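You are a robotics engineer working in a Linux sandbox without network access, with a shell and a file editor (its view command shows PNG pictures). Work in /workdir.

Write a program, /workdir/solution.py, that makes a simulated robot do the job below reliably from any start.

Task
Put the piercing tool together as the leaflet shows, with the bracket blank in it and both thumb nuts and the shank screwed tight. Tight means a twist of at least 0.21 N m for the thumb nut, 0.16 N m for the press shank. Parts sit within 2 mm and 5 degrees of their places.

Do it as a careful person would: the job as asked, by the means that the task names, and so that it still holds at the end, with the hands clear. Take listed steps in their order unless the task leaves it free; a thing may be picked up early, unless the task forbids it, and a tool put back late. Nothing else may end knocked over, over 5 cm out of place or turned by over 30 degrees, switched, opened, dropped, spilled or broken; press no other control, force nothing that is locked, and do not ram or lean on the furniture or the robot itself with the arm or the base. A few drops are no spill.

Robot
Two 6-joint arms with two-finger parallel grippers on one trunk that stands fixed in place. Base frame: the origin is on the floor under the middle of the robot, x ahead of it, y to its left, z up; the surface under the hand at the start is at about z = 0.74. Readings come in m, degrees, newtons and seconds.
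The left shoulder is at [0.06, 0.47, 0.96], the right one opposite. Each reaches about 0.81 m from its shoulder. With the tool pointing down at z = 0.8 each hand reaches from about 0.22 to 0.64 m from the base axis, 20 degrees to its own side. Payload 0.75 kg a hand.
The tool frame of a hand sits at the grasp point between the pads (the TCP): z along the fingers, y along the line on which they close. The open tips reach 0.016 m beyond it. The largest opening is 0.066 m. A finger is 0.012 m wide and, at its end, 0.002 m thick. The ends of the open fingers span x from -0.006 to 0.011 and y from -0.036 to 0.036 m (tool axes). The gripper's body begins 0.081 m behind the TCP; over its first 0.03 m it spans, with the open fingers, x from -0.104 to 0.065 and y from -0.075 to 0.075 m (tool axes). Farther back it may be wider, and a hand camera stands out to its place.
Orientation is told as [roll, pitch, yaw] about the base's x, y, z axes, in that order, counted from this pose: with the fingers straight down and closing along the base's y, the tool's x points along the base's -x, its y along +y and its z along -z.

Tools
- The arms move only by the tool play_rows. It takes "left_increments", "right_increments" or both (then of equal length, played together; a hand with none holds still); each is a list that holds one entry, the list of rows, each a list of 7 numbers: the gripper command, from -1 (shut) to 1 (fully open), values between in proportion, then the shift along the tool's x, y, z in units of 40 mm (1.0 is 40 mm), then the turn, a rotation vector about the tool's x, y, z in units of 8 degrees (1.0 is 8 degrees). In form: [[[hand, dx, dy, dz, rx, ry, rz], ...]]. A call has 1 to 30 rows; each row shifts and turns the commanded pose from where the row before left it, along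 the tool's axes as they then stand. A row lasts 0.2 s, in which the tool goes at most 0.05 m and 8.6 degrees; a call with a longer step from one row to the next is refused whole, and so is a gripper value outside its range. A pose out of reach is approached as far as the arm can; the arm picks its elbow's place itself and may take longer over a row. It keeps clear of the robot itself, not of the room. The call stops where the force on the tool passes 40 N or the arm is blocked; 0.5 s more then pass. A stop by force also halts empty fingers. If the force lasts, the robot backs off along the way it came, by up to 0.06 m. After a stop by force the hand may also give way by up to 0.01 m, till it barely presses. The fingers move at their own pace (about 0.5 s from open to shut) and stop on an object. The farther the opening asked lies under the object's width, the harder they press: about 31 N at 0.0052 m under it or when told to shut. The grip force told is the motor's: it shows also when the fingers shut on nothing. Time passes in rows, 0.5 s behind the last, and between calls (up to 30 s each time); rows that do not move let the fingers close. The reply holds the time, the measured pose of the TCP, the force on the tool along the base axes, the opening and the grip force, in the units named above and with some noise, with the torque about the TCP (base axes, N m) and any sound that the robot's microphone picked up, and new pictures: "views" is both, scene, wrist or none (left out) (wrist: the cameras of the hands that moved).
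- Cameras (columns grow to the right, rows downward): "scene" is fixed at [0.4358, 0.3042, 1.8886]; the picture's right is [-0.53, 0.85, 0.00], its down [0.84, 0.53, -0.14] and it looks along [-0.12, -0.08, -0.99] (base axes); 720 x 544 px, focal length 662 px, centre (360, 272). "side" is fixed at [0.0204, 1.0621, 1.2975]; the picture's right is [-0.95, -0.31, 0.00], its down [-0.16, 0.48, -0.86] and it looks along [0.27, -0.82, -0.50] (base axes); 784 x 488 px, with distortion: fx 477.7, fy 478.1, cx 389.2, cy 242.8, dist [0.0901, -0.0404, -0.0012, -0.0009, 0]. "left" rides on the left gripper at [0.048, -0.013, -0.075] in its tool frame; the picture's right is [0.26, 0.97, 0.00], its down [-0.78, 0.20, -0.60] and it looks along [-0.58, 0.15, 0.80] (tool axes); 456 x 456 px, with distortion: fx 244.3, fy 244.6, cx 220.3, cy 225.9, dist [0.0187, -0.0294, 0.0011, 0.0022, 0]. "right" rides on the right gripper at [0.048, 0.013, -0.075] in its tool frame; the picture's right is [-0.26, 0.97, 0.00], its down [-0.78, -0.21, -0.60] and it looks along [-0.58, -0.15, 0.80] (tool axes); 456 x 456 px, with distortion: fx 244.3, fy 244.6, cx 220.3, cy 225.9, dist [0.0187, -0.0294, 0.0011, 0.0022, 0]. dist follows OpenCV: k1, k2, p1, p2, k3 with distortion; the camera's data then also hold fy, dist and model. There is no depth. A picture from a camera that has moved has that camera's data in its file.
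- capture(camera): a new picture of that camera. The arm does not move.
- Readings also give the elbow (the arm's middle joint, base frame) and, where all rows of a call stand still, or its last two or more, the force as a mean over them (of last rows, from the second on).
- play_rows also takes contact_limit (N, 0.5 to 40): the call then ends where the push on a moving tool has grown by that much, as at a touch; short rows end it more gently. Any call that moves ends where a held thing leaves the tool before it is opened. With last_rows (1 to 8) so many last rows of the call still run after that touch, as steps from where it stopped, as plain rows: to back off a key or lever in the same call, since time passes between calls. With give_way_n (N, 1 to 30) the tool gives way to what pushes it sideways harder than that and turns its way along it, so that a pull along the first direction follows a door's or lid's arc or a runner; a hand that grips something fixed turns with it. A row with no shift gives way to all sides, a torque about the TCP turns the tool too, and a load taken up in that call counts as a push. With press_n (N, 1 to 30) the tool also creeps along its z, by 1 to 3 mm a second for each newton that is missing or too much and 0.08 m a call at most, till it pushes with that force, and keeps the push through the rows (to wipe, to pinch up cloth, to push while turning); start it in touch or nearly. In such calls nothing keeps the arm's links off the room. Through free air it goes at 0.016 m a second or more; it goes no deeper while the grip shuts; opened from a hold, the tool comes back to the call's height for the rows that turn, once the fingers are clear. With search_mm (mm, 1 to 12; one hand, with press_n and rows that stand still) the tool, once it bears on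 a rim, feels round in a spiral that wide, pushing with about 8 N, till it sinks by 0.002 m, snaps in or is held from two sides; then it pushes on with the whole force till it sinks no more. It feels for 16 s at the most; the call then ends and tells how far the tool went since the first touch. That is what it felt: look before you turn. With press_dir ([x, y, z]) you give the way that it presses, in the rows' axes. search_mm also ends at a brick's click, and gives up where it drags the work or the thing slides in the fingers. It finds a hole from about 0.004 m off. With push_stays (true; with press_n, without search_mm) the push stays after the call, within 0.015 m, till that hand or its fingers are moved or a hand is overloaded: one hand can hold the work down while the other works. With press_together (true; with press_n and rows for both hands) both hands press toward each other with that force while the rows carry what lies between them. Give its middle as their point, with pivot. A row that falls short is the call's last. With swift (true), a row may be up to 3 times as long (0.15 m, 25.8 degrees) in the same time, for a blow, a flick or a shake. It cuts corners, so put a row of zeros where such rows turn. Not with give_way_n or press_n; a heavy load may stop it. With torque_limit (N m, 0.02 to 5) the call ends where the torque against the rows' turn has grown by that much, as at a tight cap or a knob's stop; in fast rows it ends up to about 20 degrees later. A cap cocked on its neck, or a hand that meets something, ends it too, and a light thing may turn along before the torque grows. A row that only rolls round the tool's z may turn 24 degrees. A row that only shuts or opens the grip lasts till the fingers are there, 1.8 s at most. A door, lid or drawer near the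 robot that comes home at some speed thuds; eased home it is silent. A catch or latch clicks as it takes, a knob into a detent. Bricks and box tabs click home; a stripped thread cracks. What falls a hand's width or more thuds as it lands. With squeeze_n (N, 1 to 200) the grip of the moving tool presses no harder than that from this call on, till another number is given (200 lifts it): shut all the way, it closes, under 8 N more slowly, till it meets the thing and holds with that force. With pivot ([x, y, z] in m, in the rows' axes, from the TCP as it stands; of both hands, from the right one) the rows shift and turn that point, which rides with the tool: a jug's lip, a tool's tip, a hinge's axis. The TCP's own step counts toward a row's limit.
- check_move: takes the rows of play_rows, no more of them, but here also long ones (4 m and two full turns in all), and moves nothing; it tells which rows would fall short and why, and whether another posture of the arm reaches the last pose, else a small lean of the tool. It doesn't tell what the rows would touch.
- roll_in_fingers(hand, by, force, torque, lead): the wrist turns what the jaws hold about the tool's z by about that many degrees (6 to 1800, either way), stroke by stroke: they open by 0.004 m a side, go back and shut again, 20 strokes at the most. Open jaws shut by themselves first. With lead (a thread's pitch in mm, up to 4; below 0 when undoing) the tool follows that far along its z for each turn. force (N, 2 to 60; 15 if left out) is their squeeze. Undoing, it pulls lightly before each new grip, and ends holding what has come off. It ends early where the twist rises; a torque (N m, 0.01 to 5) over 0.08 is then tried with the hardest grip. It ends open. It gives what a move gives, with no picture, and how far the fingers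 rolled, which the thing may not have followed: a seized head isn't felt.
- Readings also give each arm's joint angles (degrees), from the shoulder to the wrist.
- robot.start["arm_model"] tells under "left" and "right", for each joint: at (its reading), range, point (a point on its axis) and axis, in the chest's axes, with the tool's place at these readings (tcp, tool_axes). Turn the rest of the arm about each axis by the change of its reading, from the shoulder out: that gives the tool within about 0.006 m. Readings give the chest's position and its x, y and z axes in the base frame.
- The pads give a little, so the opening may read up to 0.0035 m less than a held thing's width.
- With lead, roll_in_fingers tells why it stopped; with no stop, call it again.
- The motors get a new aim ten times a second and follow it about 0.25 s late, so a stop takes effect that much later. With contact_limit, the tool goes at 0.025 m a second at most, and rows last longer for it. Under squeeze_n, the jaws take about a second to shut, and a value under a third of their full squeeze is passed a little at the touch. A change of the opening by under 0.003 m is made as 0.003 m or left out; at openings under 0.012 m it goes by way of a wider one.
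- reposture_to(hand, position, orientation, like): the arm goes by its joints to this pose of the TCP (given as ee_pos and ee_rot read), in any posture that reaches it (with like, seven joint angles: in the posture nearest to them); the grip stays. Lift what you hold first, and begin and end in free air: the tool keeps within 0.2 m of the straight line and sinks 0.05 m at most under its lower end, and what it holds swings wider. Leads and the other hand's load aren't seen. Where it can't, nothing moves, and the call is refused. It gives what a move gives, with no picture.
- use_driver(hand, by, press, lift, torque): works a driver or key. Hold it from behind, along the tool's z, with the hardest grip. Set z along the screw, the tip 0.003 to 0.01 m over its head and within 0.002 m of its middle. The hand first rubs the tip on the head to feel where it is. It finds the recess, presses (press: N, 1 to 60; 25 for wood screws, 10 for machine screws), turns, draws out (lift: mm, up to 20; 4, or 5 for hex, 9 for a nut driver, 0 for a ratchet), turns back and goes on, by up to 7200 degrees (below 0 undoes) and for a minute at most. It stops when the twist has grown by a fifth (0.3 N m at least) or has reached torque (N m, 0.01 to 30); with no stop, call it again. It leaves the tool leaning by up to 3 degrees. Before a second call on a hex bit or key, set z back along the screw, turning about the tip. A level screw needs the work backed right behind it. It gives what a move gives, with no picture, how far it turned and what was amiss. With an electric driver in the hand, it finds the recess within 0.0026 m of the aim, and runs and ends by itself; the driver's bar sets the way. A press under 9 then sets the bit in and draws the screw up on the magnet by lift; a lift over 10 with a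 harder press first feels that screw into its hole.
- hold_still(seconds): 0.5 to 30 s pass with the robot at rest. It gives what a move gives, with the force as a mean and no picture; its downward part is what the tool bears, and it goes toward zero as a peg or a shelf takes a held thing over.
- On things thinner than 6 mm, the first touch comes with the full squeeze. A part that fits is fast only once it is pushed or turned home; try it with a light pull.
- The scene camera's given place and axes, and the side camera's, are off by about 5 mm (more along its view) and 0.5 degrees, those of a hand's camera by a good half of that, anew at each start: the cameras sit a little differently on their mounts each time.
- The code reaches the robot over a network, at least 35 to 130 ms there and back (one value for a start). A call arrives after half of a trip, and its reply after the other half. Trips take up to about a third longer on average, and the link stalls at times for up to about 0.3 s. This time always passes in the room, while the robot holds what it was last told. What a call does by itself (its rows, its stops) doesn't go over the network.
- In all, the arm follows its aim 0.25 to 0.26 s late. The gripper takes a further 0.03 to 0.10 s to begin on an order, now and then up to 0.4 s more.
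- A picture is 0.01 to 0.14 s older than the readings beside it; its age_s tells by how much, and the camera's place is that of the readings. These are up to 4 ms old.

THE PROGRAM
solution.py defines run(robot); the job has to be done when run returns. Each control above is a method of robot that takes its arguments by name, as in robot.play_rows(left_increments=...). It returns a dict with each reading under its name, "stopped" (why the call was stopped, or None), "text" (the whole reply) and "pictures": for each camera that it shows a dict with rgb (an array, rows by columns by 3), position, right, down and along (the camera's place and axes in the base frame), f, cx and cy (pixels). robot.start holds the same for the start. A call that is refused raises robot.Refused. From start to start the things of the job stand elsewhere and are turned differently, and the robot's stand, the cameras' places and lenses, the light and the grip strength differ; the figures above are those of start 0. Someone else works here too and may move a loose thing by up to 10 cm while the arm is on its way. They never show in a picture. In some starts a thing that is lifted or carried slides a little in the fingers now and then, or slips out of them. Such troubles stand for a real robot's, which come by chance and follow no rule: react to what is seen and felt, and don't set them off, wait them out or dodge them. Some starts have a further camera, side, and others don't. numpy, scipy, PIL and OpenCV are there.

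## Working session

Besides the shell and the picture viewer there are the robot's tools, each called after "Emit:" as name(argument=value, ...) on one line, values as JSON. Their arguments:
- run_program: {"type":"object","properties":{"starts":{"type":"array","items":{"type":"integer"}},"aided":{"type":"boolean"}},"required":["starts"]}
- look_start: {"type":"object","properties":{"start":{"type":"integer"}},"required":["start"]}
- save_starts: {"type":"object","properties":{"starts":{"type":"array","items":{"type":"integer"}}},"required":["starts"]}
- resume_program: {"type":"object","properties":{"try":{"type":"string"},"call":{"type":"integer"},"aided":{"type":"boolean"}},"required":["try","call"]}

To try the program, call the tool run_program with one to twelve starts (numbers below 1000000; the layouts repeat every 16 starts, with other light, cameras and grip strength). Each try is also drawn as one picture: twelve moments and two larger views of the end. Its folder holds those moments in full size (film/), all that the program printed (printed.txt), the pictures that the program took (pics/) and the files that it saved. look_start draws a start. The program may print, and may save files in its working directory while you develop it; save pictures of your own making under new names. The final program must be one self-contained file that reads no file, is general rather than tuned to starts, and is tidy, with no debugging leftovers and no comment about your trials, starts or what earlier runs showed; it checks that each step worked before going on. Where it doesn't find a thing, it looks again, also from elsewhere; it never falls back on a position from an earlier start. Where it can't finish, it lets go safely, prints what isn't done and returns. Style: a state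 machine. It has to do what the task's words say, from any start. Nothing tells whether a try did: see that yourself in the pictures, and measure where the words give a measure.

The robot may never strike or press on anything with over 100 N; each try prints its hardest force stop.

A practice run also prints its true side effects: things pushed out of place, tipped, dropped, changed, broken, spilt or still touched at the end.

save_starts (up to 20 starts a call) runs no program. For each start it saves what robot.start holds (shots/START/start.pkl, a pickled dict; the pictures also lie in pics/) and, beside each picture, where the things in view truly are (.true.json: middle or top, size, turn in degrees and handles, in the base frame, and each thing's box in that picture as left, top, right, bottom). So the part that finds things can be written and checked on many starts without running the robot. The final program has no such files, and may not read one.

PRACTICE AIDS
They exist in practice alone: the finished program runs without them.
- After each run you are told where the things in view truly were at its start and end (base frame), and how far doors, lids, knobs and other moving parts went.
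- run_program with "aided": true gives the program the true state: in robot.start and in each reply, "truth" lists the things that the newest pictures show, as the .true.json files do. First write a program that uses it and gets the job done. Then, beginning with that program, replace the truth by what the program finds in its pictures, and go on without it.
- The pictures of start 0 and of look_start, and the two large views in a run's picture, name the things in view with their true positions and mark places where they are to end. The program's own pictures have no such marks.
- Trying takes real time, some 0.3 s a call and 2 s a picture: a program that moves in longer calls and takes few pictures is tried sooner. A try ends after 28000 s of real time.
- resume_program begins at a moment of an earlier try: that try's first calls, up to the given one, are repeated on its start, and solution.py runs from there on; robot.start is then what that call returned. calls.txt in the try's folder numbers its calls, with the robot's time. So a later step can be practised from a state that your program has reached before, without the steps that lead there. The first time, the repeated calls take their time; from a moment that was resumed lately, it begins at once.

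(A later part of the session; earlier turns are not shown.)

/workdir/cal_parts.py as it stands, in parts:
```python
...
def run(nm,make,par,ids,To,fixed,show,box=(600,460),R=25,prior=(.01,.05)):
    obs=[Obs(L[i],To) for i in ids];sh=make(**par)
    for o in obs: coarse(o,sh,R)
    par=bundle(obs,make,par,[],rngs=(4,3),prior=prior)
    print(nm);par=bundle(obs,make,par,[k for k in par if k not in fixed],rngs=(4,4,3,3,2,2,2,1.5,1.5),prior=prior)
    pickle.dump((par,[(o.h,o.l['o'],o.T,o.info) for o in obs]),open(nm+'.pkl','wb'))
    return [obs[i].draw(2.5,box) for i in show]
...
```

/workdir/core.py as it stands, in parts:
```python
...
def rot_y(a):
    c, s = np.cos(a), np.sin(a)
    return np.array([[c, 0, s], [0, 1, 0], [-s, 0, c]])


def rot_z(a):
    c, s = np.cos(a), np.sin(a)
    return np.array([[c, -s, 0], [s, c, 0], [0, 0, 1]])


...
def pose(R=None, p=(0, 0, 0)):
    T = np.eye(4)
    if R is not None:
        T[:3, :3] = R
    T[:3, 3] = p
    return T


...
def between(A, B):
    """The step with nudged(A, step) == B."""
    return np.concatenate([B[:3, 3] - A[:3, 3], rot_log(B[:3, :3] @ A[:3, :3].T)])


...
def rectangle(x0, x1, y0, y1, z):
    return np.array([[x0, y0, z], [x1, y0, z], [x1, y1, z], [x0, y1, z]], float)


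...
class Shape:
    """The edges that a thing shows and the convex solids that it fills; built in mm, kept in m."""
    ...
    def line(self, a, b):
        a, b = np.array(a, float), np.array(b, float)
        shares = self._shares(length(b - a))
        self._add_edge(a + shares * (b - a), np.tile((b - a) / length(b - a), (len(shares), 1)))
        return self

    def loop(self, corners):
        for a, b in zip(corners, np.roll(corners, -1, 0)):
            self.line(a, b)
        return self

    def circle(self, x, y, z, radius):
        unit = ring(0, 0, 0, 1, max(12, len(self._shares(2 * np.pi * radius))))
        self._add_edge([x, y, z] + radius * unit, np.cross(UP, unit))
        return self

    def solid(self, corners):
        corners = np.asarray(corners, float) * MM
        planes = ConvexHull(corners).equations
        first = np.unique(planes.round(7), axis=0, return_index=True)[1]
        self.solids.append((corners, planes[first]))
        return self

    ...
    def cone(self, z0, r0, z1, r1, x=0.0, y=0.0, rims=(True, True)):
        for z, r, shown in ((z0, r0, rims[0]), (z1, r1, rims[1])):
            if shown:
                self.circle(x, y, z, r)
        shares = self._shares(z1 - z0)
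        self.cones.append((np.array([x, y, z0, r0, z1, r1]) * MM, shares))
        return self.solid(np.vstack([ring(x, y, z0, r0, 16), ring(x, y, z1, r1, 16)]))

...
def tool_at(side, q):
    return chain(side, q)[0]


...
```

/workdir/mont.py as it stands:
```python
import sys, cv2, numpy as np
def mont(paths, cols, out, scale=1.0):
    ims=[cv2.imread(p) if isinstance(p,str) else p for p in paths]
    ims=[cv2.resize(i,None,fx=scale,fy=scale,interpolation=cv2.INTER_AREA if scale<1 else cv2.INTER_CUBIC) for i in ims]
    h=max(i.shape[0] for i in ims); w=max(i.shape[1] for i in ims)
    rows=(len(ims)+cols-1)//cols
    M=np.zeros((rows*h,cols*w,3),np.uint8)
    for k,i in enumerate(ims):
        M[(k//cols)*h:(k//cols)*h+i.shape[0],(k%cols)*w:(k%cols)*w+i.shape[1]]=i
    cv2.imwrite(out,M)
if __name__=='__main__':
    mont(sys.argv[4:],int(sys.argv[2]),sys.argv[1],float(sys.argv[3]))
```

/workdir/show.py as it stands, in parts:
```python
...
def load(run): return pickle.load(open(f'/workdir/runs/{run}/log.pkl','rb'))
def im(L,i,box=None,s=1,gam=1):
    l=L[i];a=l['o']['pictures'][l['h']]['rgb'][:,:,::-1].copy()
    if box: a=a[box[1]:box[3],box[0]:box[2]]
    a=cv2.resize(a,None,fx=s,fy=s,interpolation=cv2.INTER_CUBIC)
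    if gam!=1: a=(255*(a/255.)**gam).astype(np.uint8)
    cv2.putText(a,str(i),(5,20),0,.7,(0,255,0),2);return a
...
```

View /workdir/v/a.png

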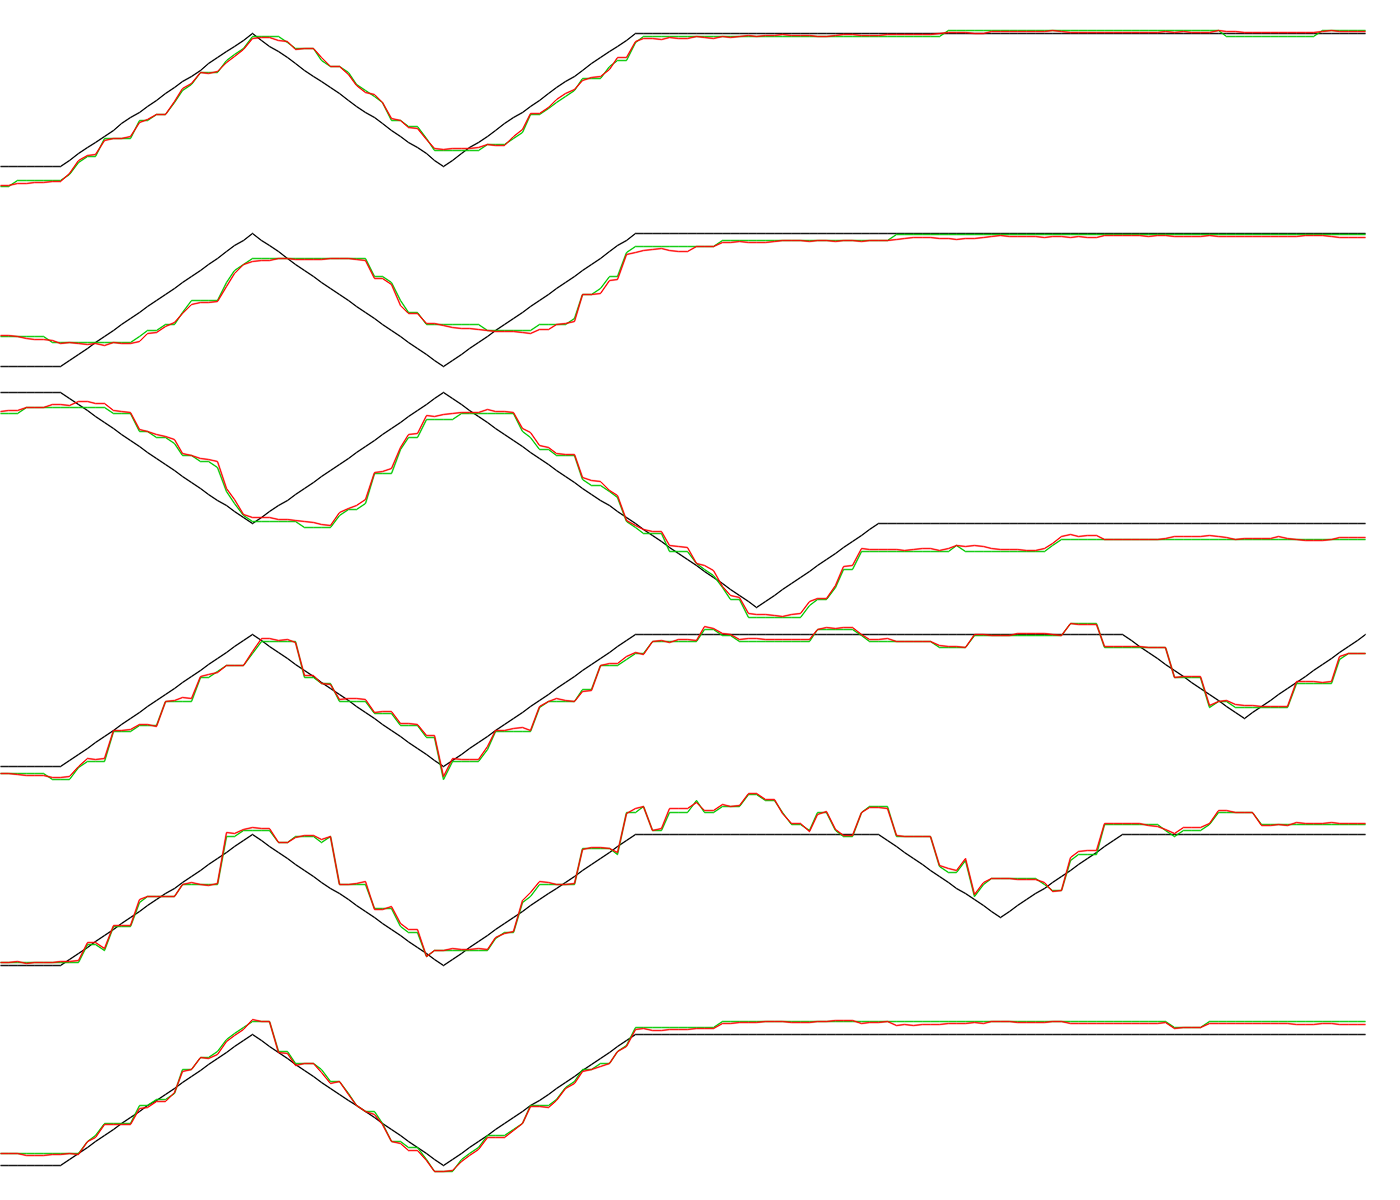

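```bash
cd /workdir && python - <<'E'
import pickle,glob
from core import *
np.set_printoptions(precision=2,suppress=True,linewidth=170,sign=' ')
L=pickle.load(open('runs/007_start14/log.pkl','rb'))
S=[1e3,1e3,1e3,57.3,57.3,57.3]
for i in list(range(20,30))+list(range(76,88))+list(range(104,118))+list(range(132,146)):
    l=L[i];R=rot_z(-l['aim'][0]);e=between(tool_at('left',l['aim']),tool_at('left',l['q']));d=between(tool_at('left',L[i-1]['q']),tool_at('left',l['q']))
    print(i,np.r_[R@e[:3],R@e[3:]]*S,' step',np.r_[R@d[:3]]*1e3,l['o']['left_contact_force'],l['o']['t'])
E
```

```text
20 [-1.89 -2.26  1.67 -0.19 -0.22 -0.09]  step [ 0.27  1.7  -0.16] [-2.8, 3.1, -0.8] 18.8
21 [-1.69 -1.64  1.86 -0.26 -0.16 -0.21]  step [ 0.33  1.69 -0.04] [-2.2, 2.1, -0.2] 19.6
22 [-1.7  -2.22  1.32 -0.36 -0.15 -0.14]  step [ 0.12  0.48 -0.76] [-3.0, 2.1, -1.3] 20.4
23 [-1.49 -0.75  1.5  -0.12 -0.28 -0.23]  step [ 0.33  2.54 -0.04] [-3.6, 1.8, -0.7] 21.1
24 [-1.53 -1.74  1.83 -0.18 -0.42 -0.21]  step [ 0.09  0.07  0.11] [-1.7, 2.3, -0.8] 21.9
25 [-1.51 -2.46  2.08 -0.23 -0.51 -0.22]  step [ 0.15  0.35  0.02] [-3.2, 2.7, -0.8] 22.8
26 [-2.48 -1.99  2.72 -0.22  0.06 -0.27]  step [-0.84  1.54  0.42] [-2.9, 3.0, -0.8] 23.6
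27 [-1.71 -2.37  2.26 -0.32 -0.02 -0.25]  step [ 0.89  0.68 -0.68] [-3.0, 2.3, -0.2] 24.4
28 [-0.83 -2.6   2.69 -0.41 -0.16 -0.22]  step [ 1.01  0.84  0.21] [-4.0, 2.0, -0.7] 25.2
29 [-0.79 -1.5   2.9  -0.28 -0.25 -0.23]  step [ 0.17  2.17 -0.01] [-2.6, 1.4, -0.1] 26.2
76 [-1.13 -1.02  0.93 -0.1   0.02 -0.11]  step [-0.1  -0.04 -0.03] [-2.4, 1.1, -0.5] 64.2
77 [-1.65 -0.89  1.84 -0.13  0.2  -0.09]  step [-0.03  0.13  1.4 ] [-2.7, 2.5, -0.6] 65.0
78 [-2.06 -0.82  1.54 -0.09  0.26 -0.1 ]  step [ 0.09  0.07  0.2 ] [-2.6, 1.6, -1.0] 65.8
79 [-2.45 -0.84  1.14 -0.09  0.34 -0.1 ]  step [ 0.11 -0.02  0.09] [-2.7, 2.2, -0.3] 66.6
80 [-2.03 -0.71  1.4  -0.11  0.36 -0.08]  step [ 0.91  0.13  0.76] [-4.1, 2.4, -1.6] 67.5
81 [-1.81  0.05  1.09  0.12  0.28 -0.17]  step [ 0.72  0.76  0.19] [-2.0, 1.1, -1.2] 68.4
82 [-1.9  -0.26  0.91  0.08  0.31 -0.18]  step [ 0.4  -0.31  0.32] [-2.7, 2.5, -0.2] 69.2
83 [-1.44 -0.26  1.36  0.01  0.3  -0.2 ]  step [ 0.95  0.    0.95] [-3.3, 2.9, 0.3] 70.1
84 [-1.11 -0.42  1.51 -0.01  0.24 -0.21]  step [ 0.82 -0.16  0.65] [-3.3, 2.7, -1.2] 71.0
85 [-1.53 -0.6   1.08 -0.09  0.33 -0.19]  step [ 0.07 -0.18  0.07] [-2.2, 2.0, -0.3] 71.8
86 [-1.43 -0.46  2.01 -0.07  0.35 -0.18]  step [ 0.59  0.14  1.43] [-2.3, 3.1, -1.3] 72.6
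87 [-1.8  -0.48  1.6  -0.07  0.43 -0.18]  step [ 0.11 -0.02  0.09] [-2.4, 2.0, -0.7] 73.4
104 [ 1.27 -0.46  2.65 -0.12 -0.24 -0.11]  step [ 0.06  0.06 -0.09] [1.2, -1.2, 0.2] 87.0
105 [ 0.86 -0.51  2.57 -0.12 -0.13 -0.11]  step [-0.06 -0.06 -0.09] [0.6, -0.3, 0.5] 87.8
106 [ 0.46 -0.43  2.49 -0.12 -0.01 -0.1 ]  step [-0.05  0.07 -0.09] [-0.5, -0.8, 0.9] 88.7
107 [ 0.12 -0.43  2.5  -0.12  0.09 -0.1 ]  step [ 0.  0.  0.] [-1.0, 1.6, 0.5] 89.5
108 [ 1.56 -0.54  2.67 -0.18 -0.32 -0.09]  step [ 1.79 -0.11  0.16] [1.1, -1.3, 1.2] 90.3
109 [ 1.24 -0.48  2.55 -0.2  -0.25 -0.08]  step [ 0.03  0.05 -0.12] [0.6, -2.0, 0.0] 91.1
110 [ 0.77 -0.54  2.45 -0.2  -0.15 -0.08]  step [-0.12 -0.06 -0.11] [0.5, 0.6, 0.0] 91.9
111 [-0.21 -0.58  2.41 -0.21  0.16 -0.07]  step [-0.63 -0.05 -0.05] [-2.3, 1.4, 0.0] 92.7
112 [ 1.48  0.08  2.33 -0.01 -0.33 -0.16]  step [ 2.03  0.66 -0.09] [-0.5, -0.6, -0.2] 93.6
113 [ 0.47  0.1   2.33  0.   -0.03 -0.16]  step [-0.66  0.01 -0.01] [-1.3, 0.2, -0.6] 94.6
114 [ 0.03  0.28  2.34 -0.02  0.13 -0.13]  step [-0.09  0.18  0.01] [-2.0, 1.3, -0.2] 95.4
115 [-0.2   0.27  2.35 -0.02  0.21 -0.13]  step [ 0.11 -0.02 -0.  ] [-2.2, 1.1, -0.9] 96.2
116 [ 0.14  0.27  2.43 -0.02  0.11 -0.13]  step [-0.    0.    0.09] [-1.0, 0.5, 0.0] 97.0
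117 [ 0.58  0.34  2.45  0.01 -0.02 -0.14]  step [ 0.09  0.07  0.02] [-2.0, 0.9, -0.3] 97.8
132 [ 0.83  0.47  1.56  0.07 -0.15 -0.17]  step [ 0.15 -0.03  0.03] [-0.7, -0.2, 0.3] 109.9
133 [ 0.83  0.8   1.48  0.16 -0.14 -0.2 ]  step [ 0.   -0.   -0.09] [-0.1, -0.4, 0.6] 110.7
134 [ 0.92  1.2   1.46  0.26 -0.19 -0.23]  step [ 0.09  0.06 -0.03] [0.7, 0.2, 0.5] 111.5
135 [ 1.   -0.32  1.35 -0.13 -0.24 -0.04]  step [ 0.08 -1.86 -0.12] [0.2, -0.6, 0.7] 112.3
136 [ 0.68  0.25  1.36 -0.   -0.14 -0.07]  step [-0.32  0.24  0.01] [-0.1, 0.1, -0.8] 113.1
137 [ 0.62  0.54  1.37  0.09 -0.14 -0.1 ]  step [-0.06 -0.06  0.  ] [-0.9, 0.3, -0.7] 113.9
138 [ 0.63  0.87  1.38  0.19 -0.14 -0.13]  step [ 0.  0.  0.] [0.3, 0.6, -0.6] 114.7
139 [ 0.41 -0.45  1.13 -0.19 -0.05 -0.08]  step [-0.22 -1.66 -0.25] [-0.3, -0.5, -0.7] 115.6
140 [-0.32  0.31  1.4  -0.03  0.14 -0.11]  step [-0.73  0.43  0.26] [-0.8, 1.0, -0.2] 116.4
141 [-0.26  0.66  1.5   0.09  0.13 -0.15]  step [ 0.06  0.01  0.09] [-1.6, 0.7, -0.7] 117.2
142 [ 0.04  0.73  1.53  0.11  0.07 -0.16]  step [ 0.29 -0.26  0.03] [0.5, 0.2, -0.3] 118.0
143 [ 0.03  0.94  1.53  0.2   0.07 -0.2 ]  step [-0.01 -0.13  0.  ] [0.4, 0.3, 0.4] 118.8
144 [ 0.02  0.61  1.53  0.1   0.07 -0.17]  step [ 0.  0.  0.] [-0.2, 0.7, -0.4] 119.7
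145 [ 0.67  0.13  1.44 -0.01 -0.12 -0.15]  step [ 0.65 -0.14 -0.08] [0.3, -0.6, 0.7] 120.5
```

```bash
cd /workdir && python - <<'E'
from show import *
L=load('003_start0')
mont([im(L,i,None,1,.75) for i in (35,36,38,40,42,43,139,140,141,142,143,144,146,147,148,149)],4,'v/a.png')
E
```

```text
(no output)
```

View /workdir/v/a.png

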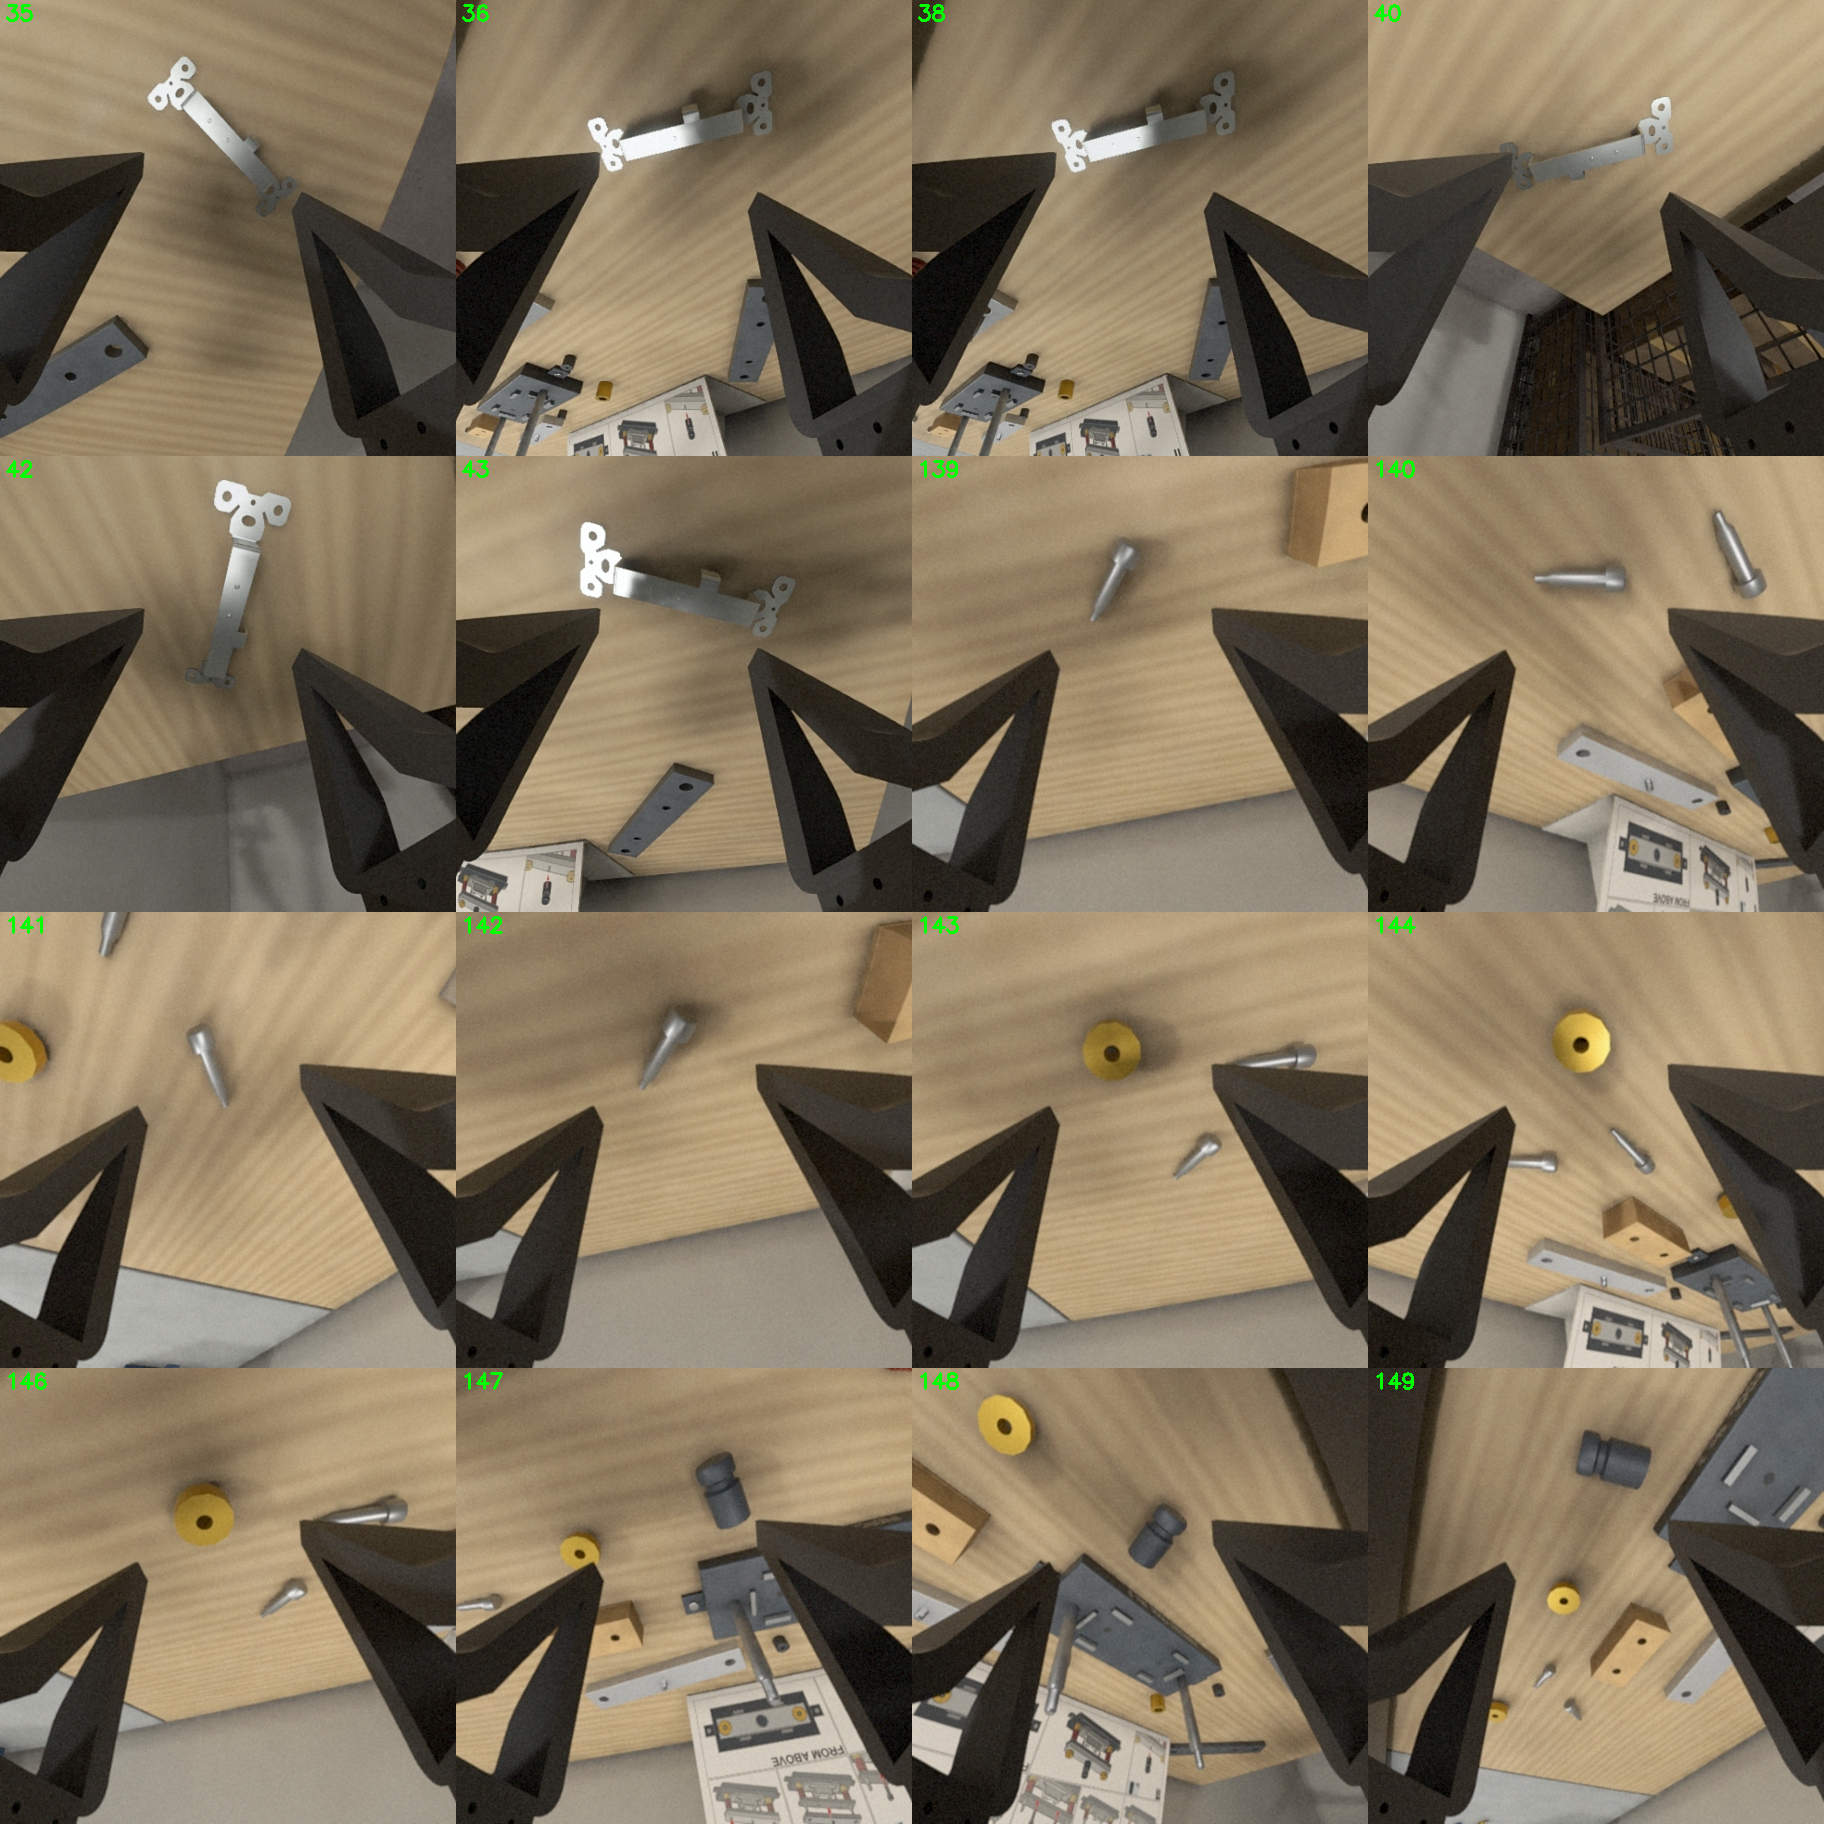

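```bash
cd /workdir && cat > cal_more.py <<'E'
from cal_parts import *
def blank(sl,sw,H,t0,t1,ty,tz,fx,e0,e1,ey,ei,ch,hx,hy,hr,lw,l0,l1,ox,oa,ob):
    s=Shape(1.5);s.loop(rectangle(-sl,sl,-sw,sw,H)).solid(np.vstack([rectangle(-sl,sl,-sw,sw,H),rectangle(-sl,sl,-sw,sw,H-.8)]))
    s.line((t0,sw,H),(t0,ty,H)).line((t1,sw,H),(t1,ty,H)).loop(np.array([(t0,ty,H),(t1,ty,H),(t1,ty,tz),(t0,ty,tz)])).solid(np.vstack([rectangle(t0,t1,sw,ty,H),rectangle(t0,t1,sw,ty,H-.8)]))
    for g in (1,-1):
        s.solid([(g*(x+d),y,z) for x,z in((sl,H),(fx,0)) for d in(0,-.8) for y in(-sw,sw)])
        s.line((g*e1,-ey+ch,.8),(g*e1,ey-ch,.8))
        a=np.arange(12)*np.pi/6;s.loop(np.stack([g*ox+oa*np.cos(a),ob*np.sin(a),.8+0*a],1)[::1]) if 0 else None
        for k in (1,-1):
            s.line((g*sl,k*sw,H),(g*fx,k*sw,.8)).circle(g*hx,k*hy,.8,hr)
            P=[(e1,ey-ch),(e1-ch,ey),(e0+ch,ey),(e0,ey-ch),(e0,ei)]
            for a,b in zip(P,P[1:]): s.line((g*a[0],k*a[1],.8),(g*b[0],k*b[1],.8))
            s.line((g*l0,k*lw,.8),(g*l1,k*lw,.8))
    return s
def punch(L_,hr,hh,br,b0,t1,tr,ch):
    return Shape(1).cone(0,tr,t1,tr,rims=(True,False)).cone(t1,tr,b0,br,rims=(False,False)).cone(b0,br,L_-hh,br,rims=(False,False)).cone(L_-hh,hr,L_-ch,hr,rims=(True,False)).cone(L_-ch,hr,L_,hr-ch,rims=(False,True))
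def shank(L_,R,g0,g1,gr,R2,ch):
    return Shape(1.5).cone(0,R,g0,R).cone(g0,gr,g1,gr,rims=(False,False)).cone(g1,R2,L_-ch,R2,rims=(True,False)).cone(L_-ch,R2,L_,R2-ch,rims=(False,True))
def lying(c,yaw,tilt,half): 
    R=rot_z(yaw*DEG)@rot_y(tilt*DEG);return pose(R,np.array(c)-R[:,2]*half)
if __name__=='__main__':
    I=[]
    I+=run('blank',blank,dict(sl=32.5,sw=5.5,H=20,t0=6,t1=14.5,ty=10.5,tz=14,fx=33,e0=42,e1=52.5,ey=16.5,ei=9,ch=2.1,hx=47.2,hy=11.5,hr=1.9,lw=7.7,l0=35,l1=40,ox=40,oa=2,ob=3),[34,35,36,39,40,41,42,43],pose(rot_z(57*DEG),[.284,.63,.74]),['H','ei','l0','l1','ox','oa','ob'],[1,2,4,6,7],R=35)
    I+=run('nut',nut,dict(R=15,H=15,r=4,h0=3,r0=10),[143,144,145,146],pose(None,[.294,-.249,.74]),['H','h0','r0'],[1,3],R=35,prior=(.004,.015))
    I+=run('punch',punch,dict(L_=48,hr=7,hh=10,br=4,b0=8,t1=5,tr=2,ch=1.2),[139,140,141,142],lying([.392,-.214,.745],-134-90,84,.024),['L_'],[0,1,3],R=35,prior=(.004,.015))
    I+=run('shank',shank,dict(L_=44,R=13,g0=26,g1=33,gr=10,R2=13,ch=2),[147,148,149,150],lying([.284,.074,.753],13+180,90,.022),['L_'],[0,2],R=35,prior=(.004,.015))
    mont([i[30:430,75:525] for i in I],4,'v/a.png')
E
python cal_more.py
```

```text
 rms 0.41
blank
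sl=32.70(0.22) sw=5.76(0.04) t0=3.79(0.08) t1=14.90(0.35) ty=10.58(0.10) tz=14.32(0.47) fx=33.08(0.22) e0=42.00(0.25) e1=52.68(0.31) ey=16.45(0.10) ch=2.01(0.05) hx=47.46(0.28) hy=11.52(0.07) hr=1.83(0.02) lw=7.69(0.06) rms 0.19
 rms 0.39
nut
R=14.64(0.11) r=4.07(0.05) rms 0.23
 rms 0.56
punch
hr=6.73(0.06) hh=9.84(0.08) br=3.08(0.04) b0=8.49(0.57) t1=5.17(0.55) tr=2.30(0.07) ch=0.86(0.11) rms 0.26
 rms 0.34
shank
R=12.98(0.04) g0=25.92(0.06) g1=33.90(0.07) gr=10.11(0.09) R2=13.03(0.05) ch=1.57(0.08) rms 0.19
```

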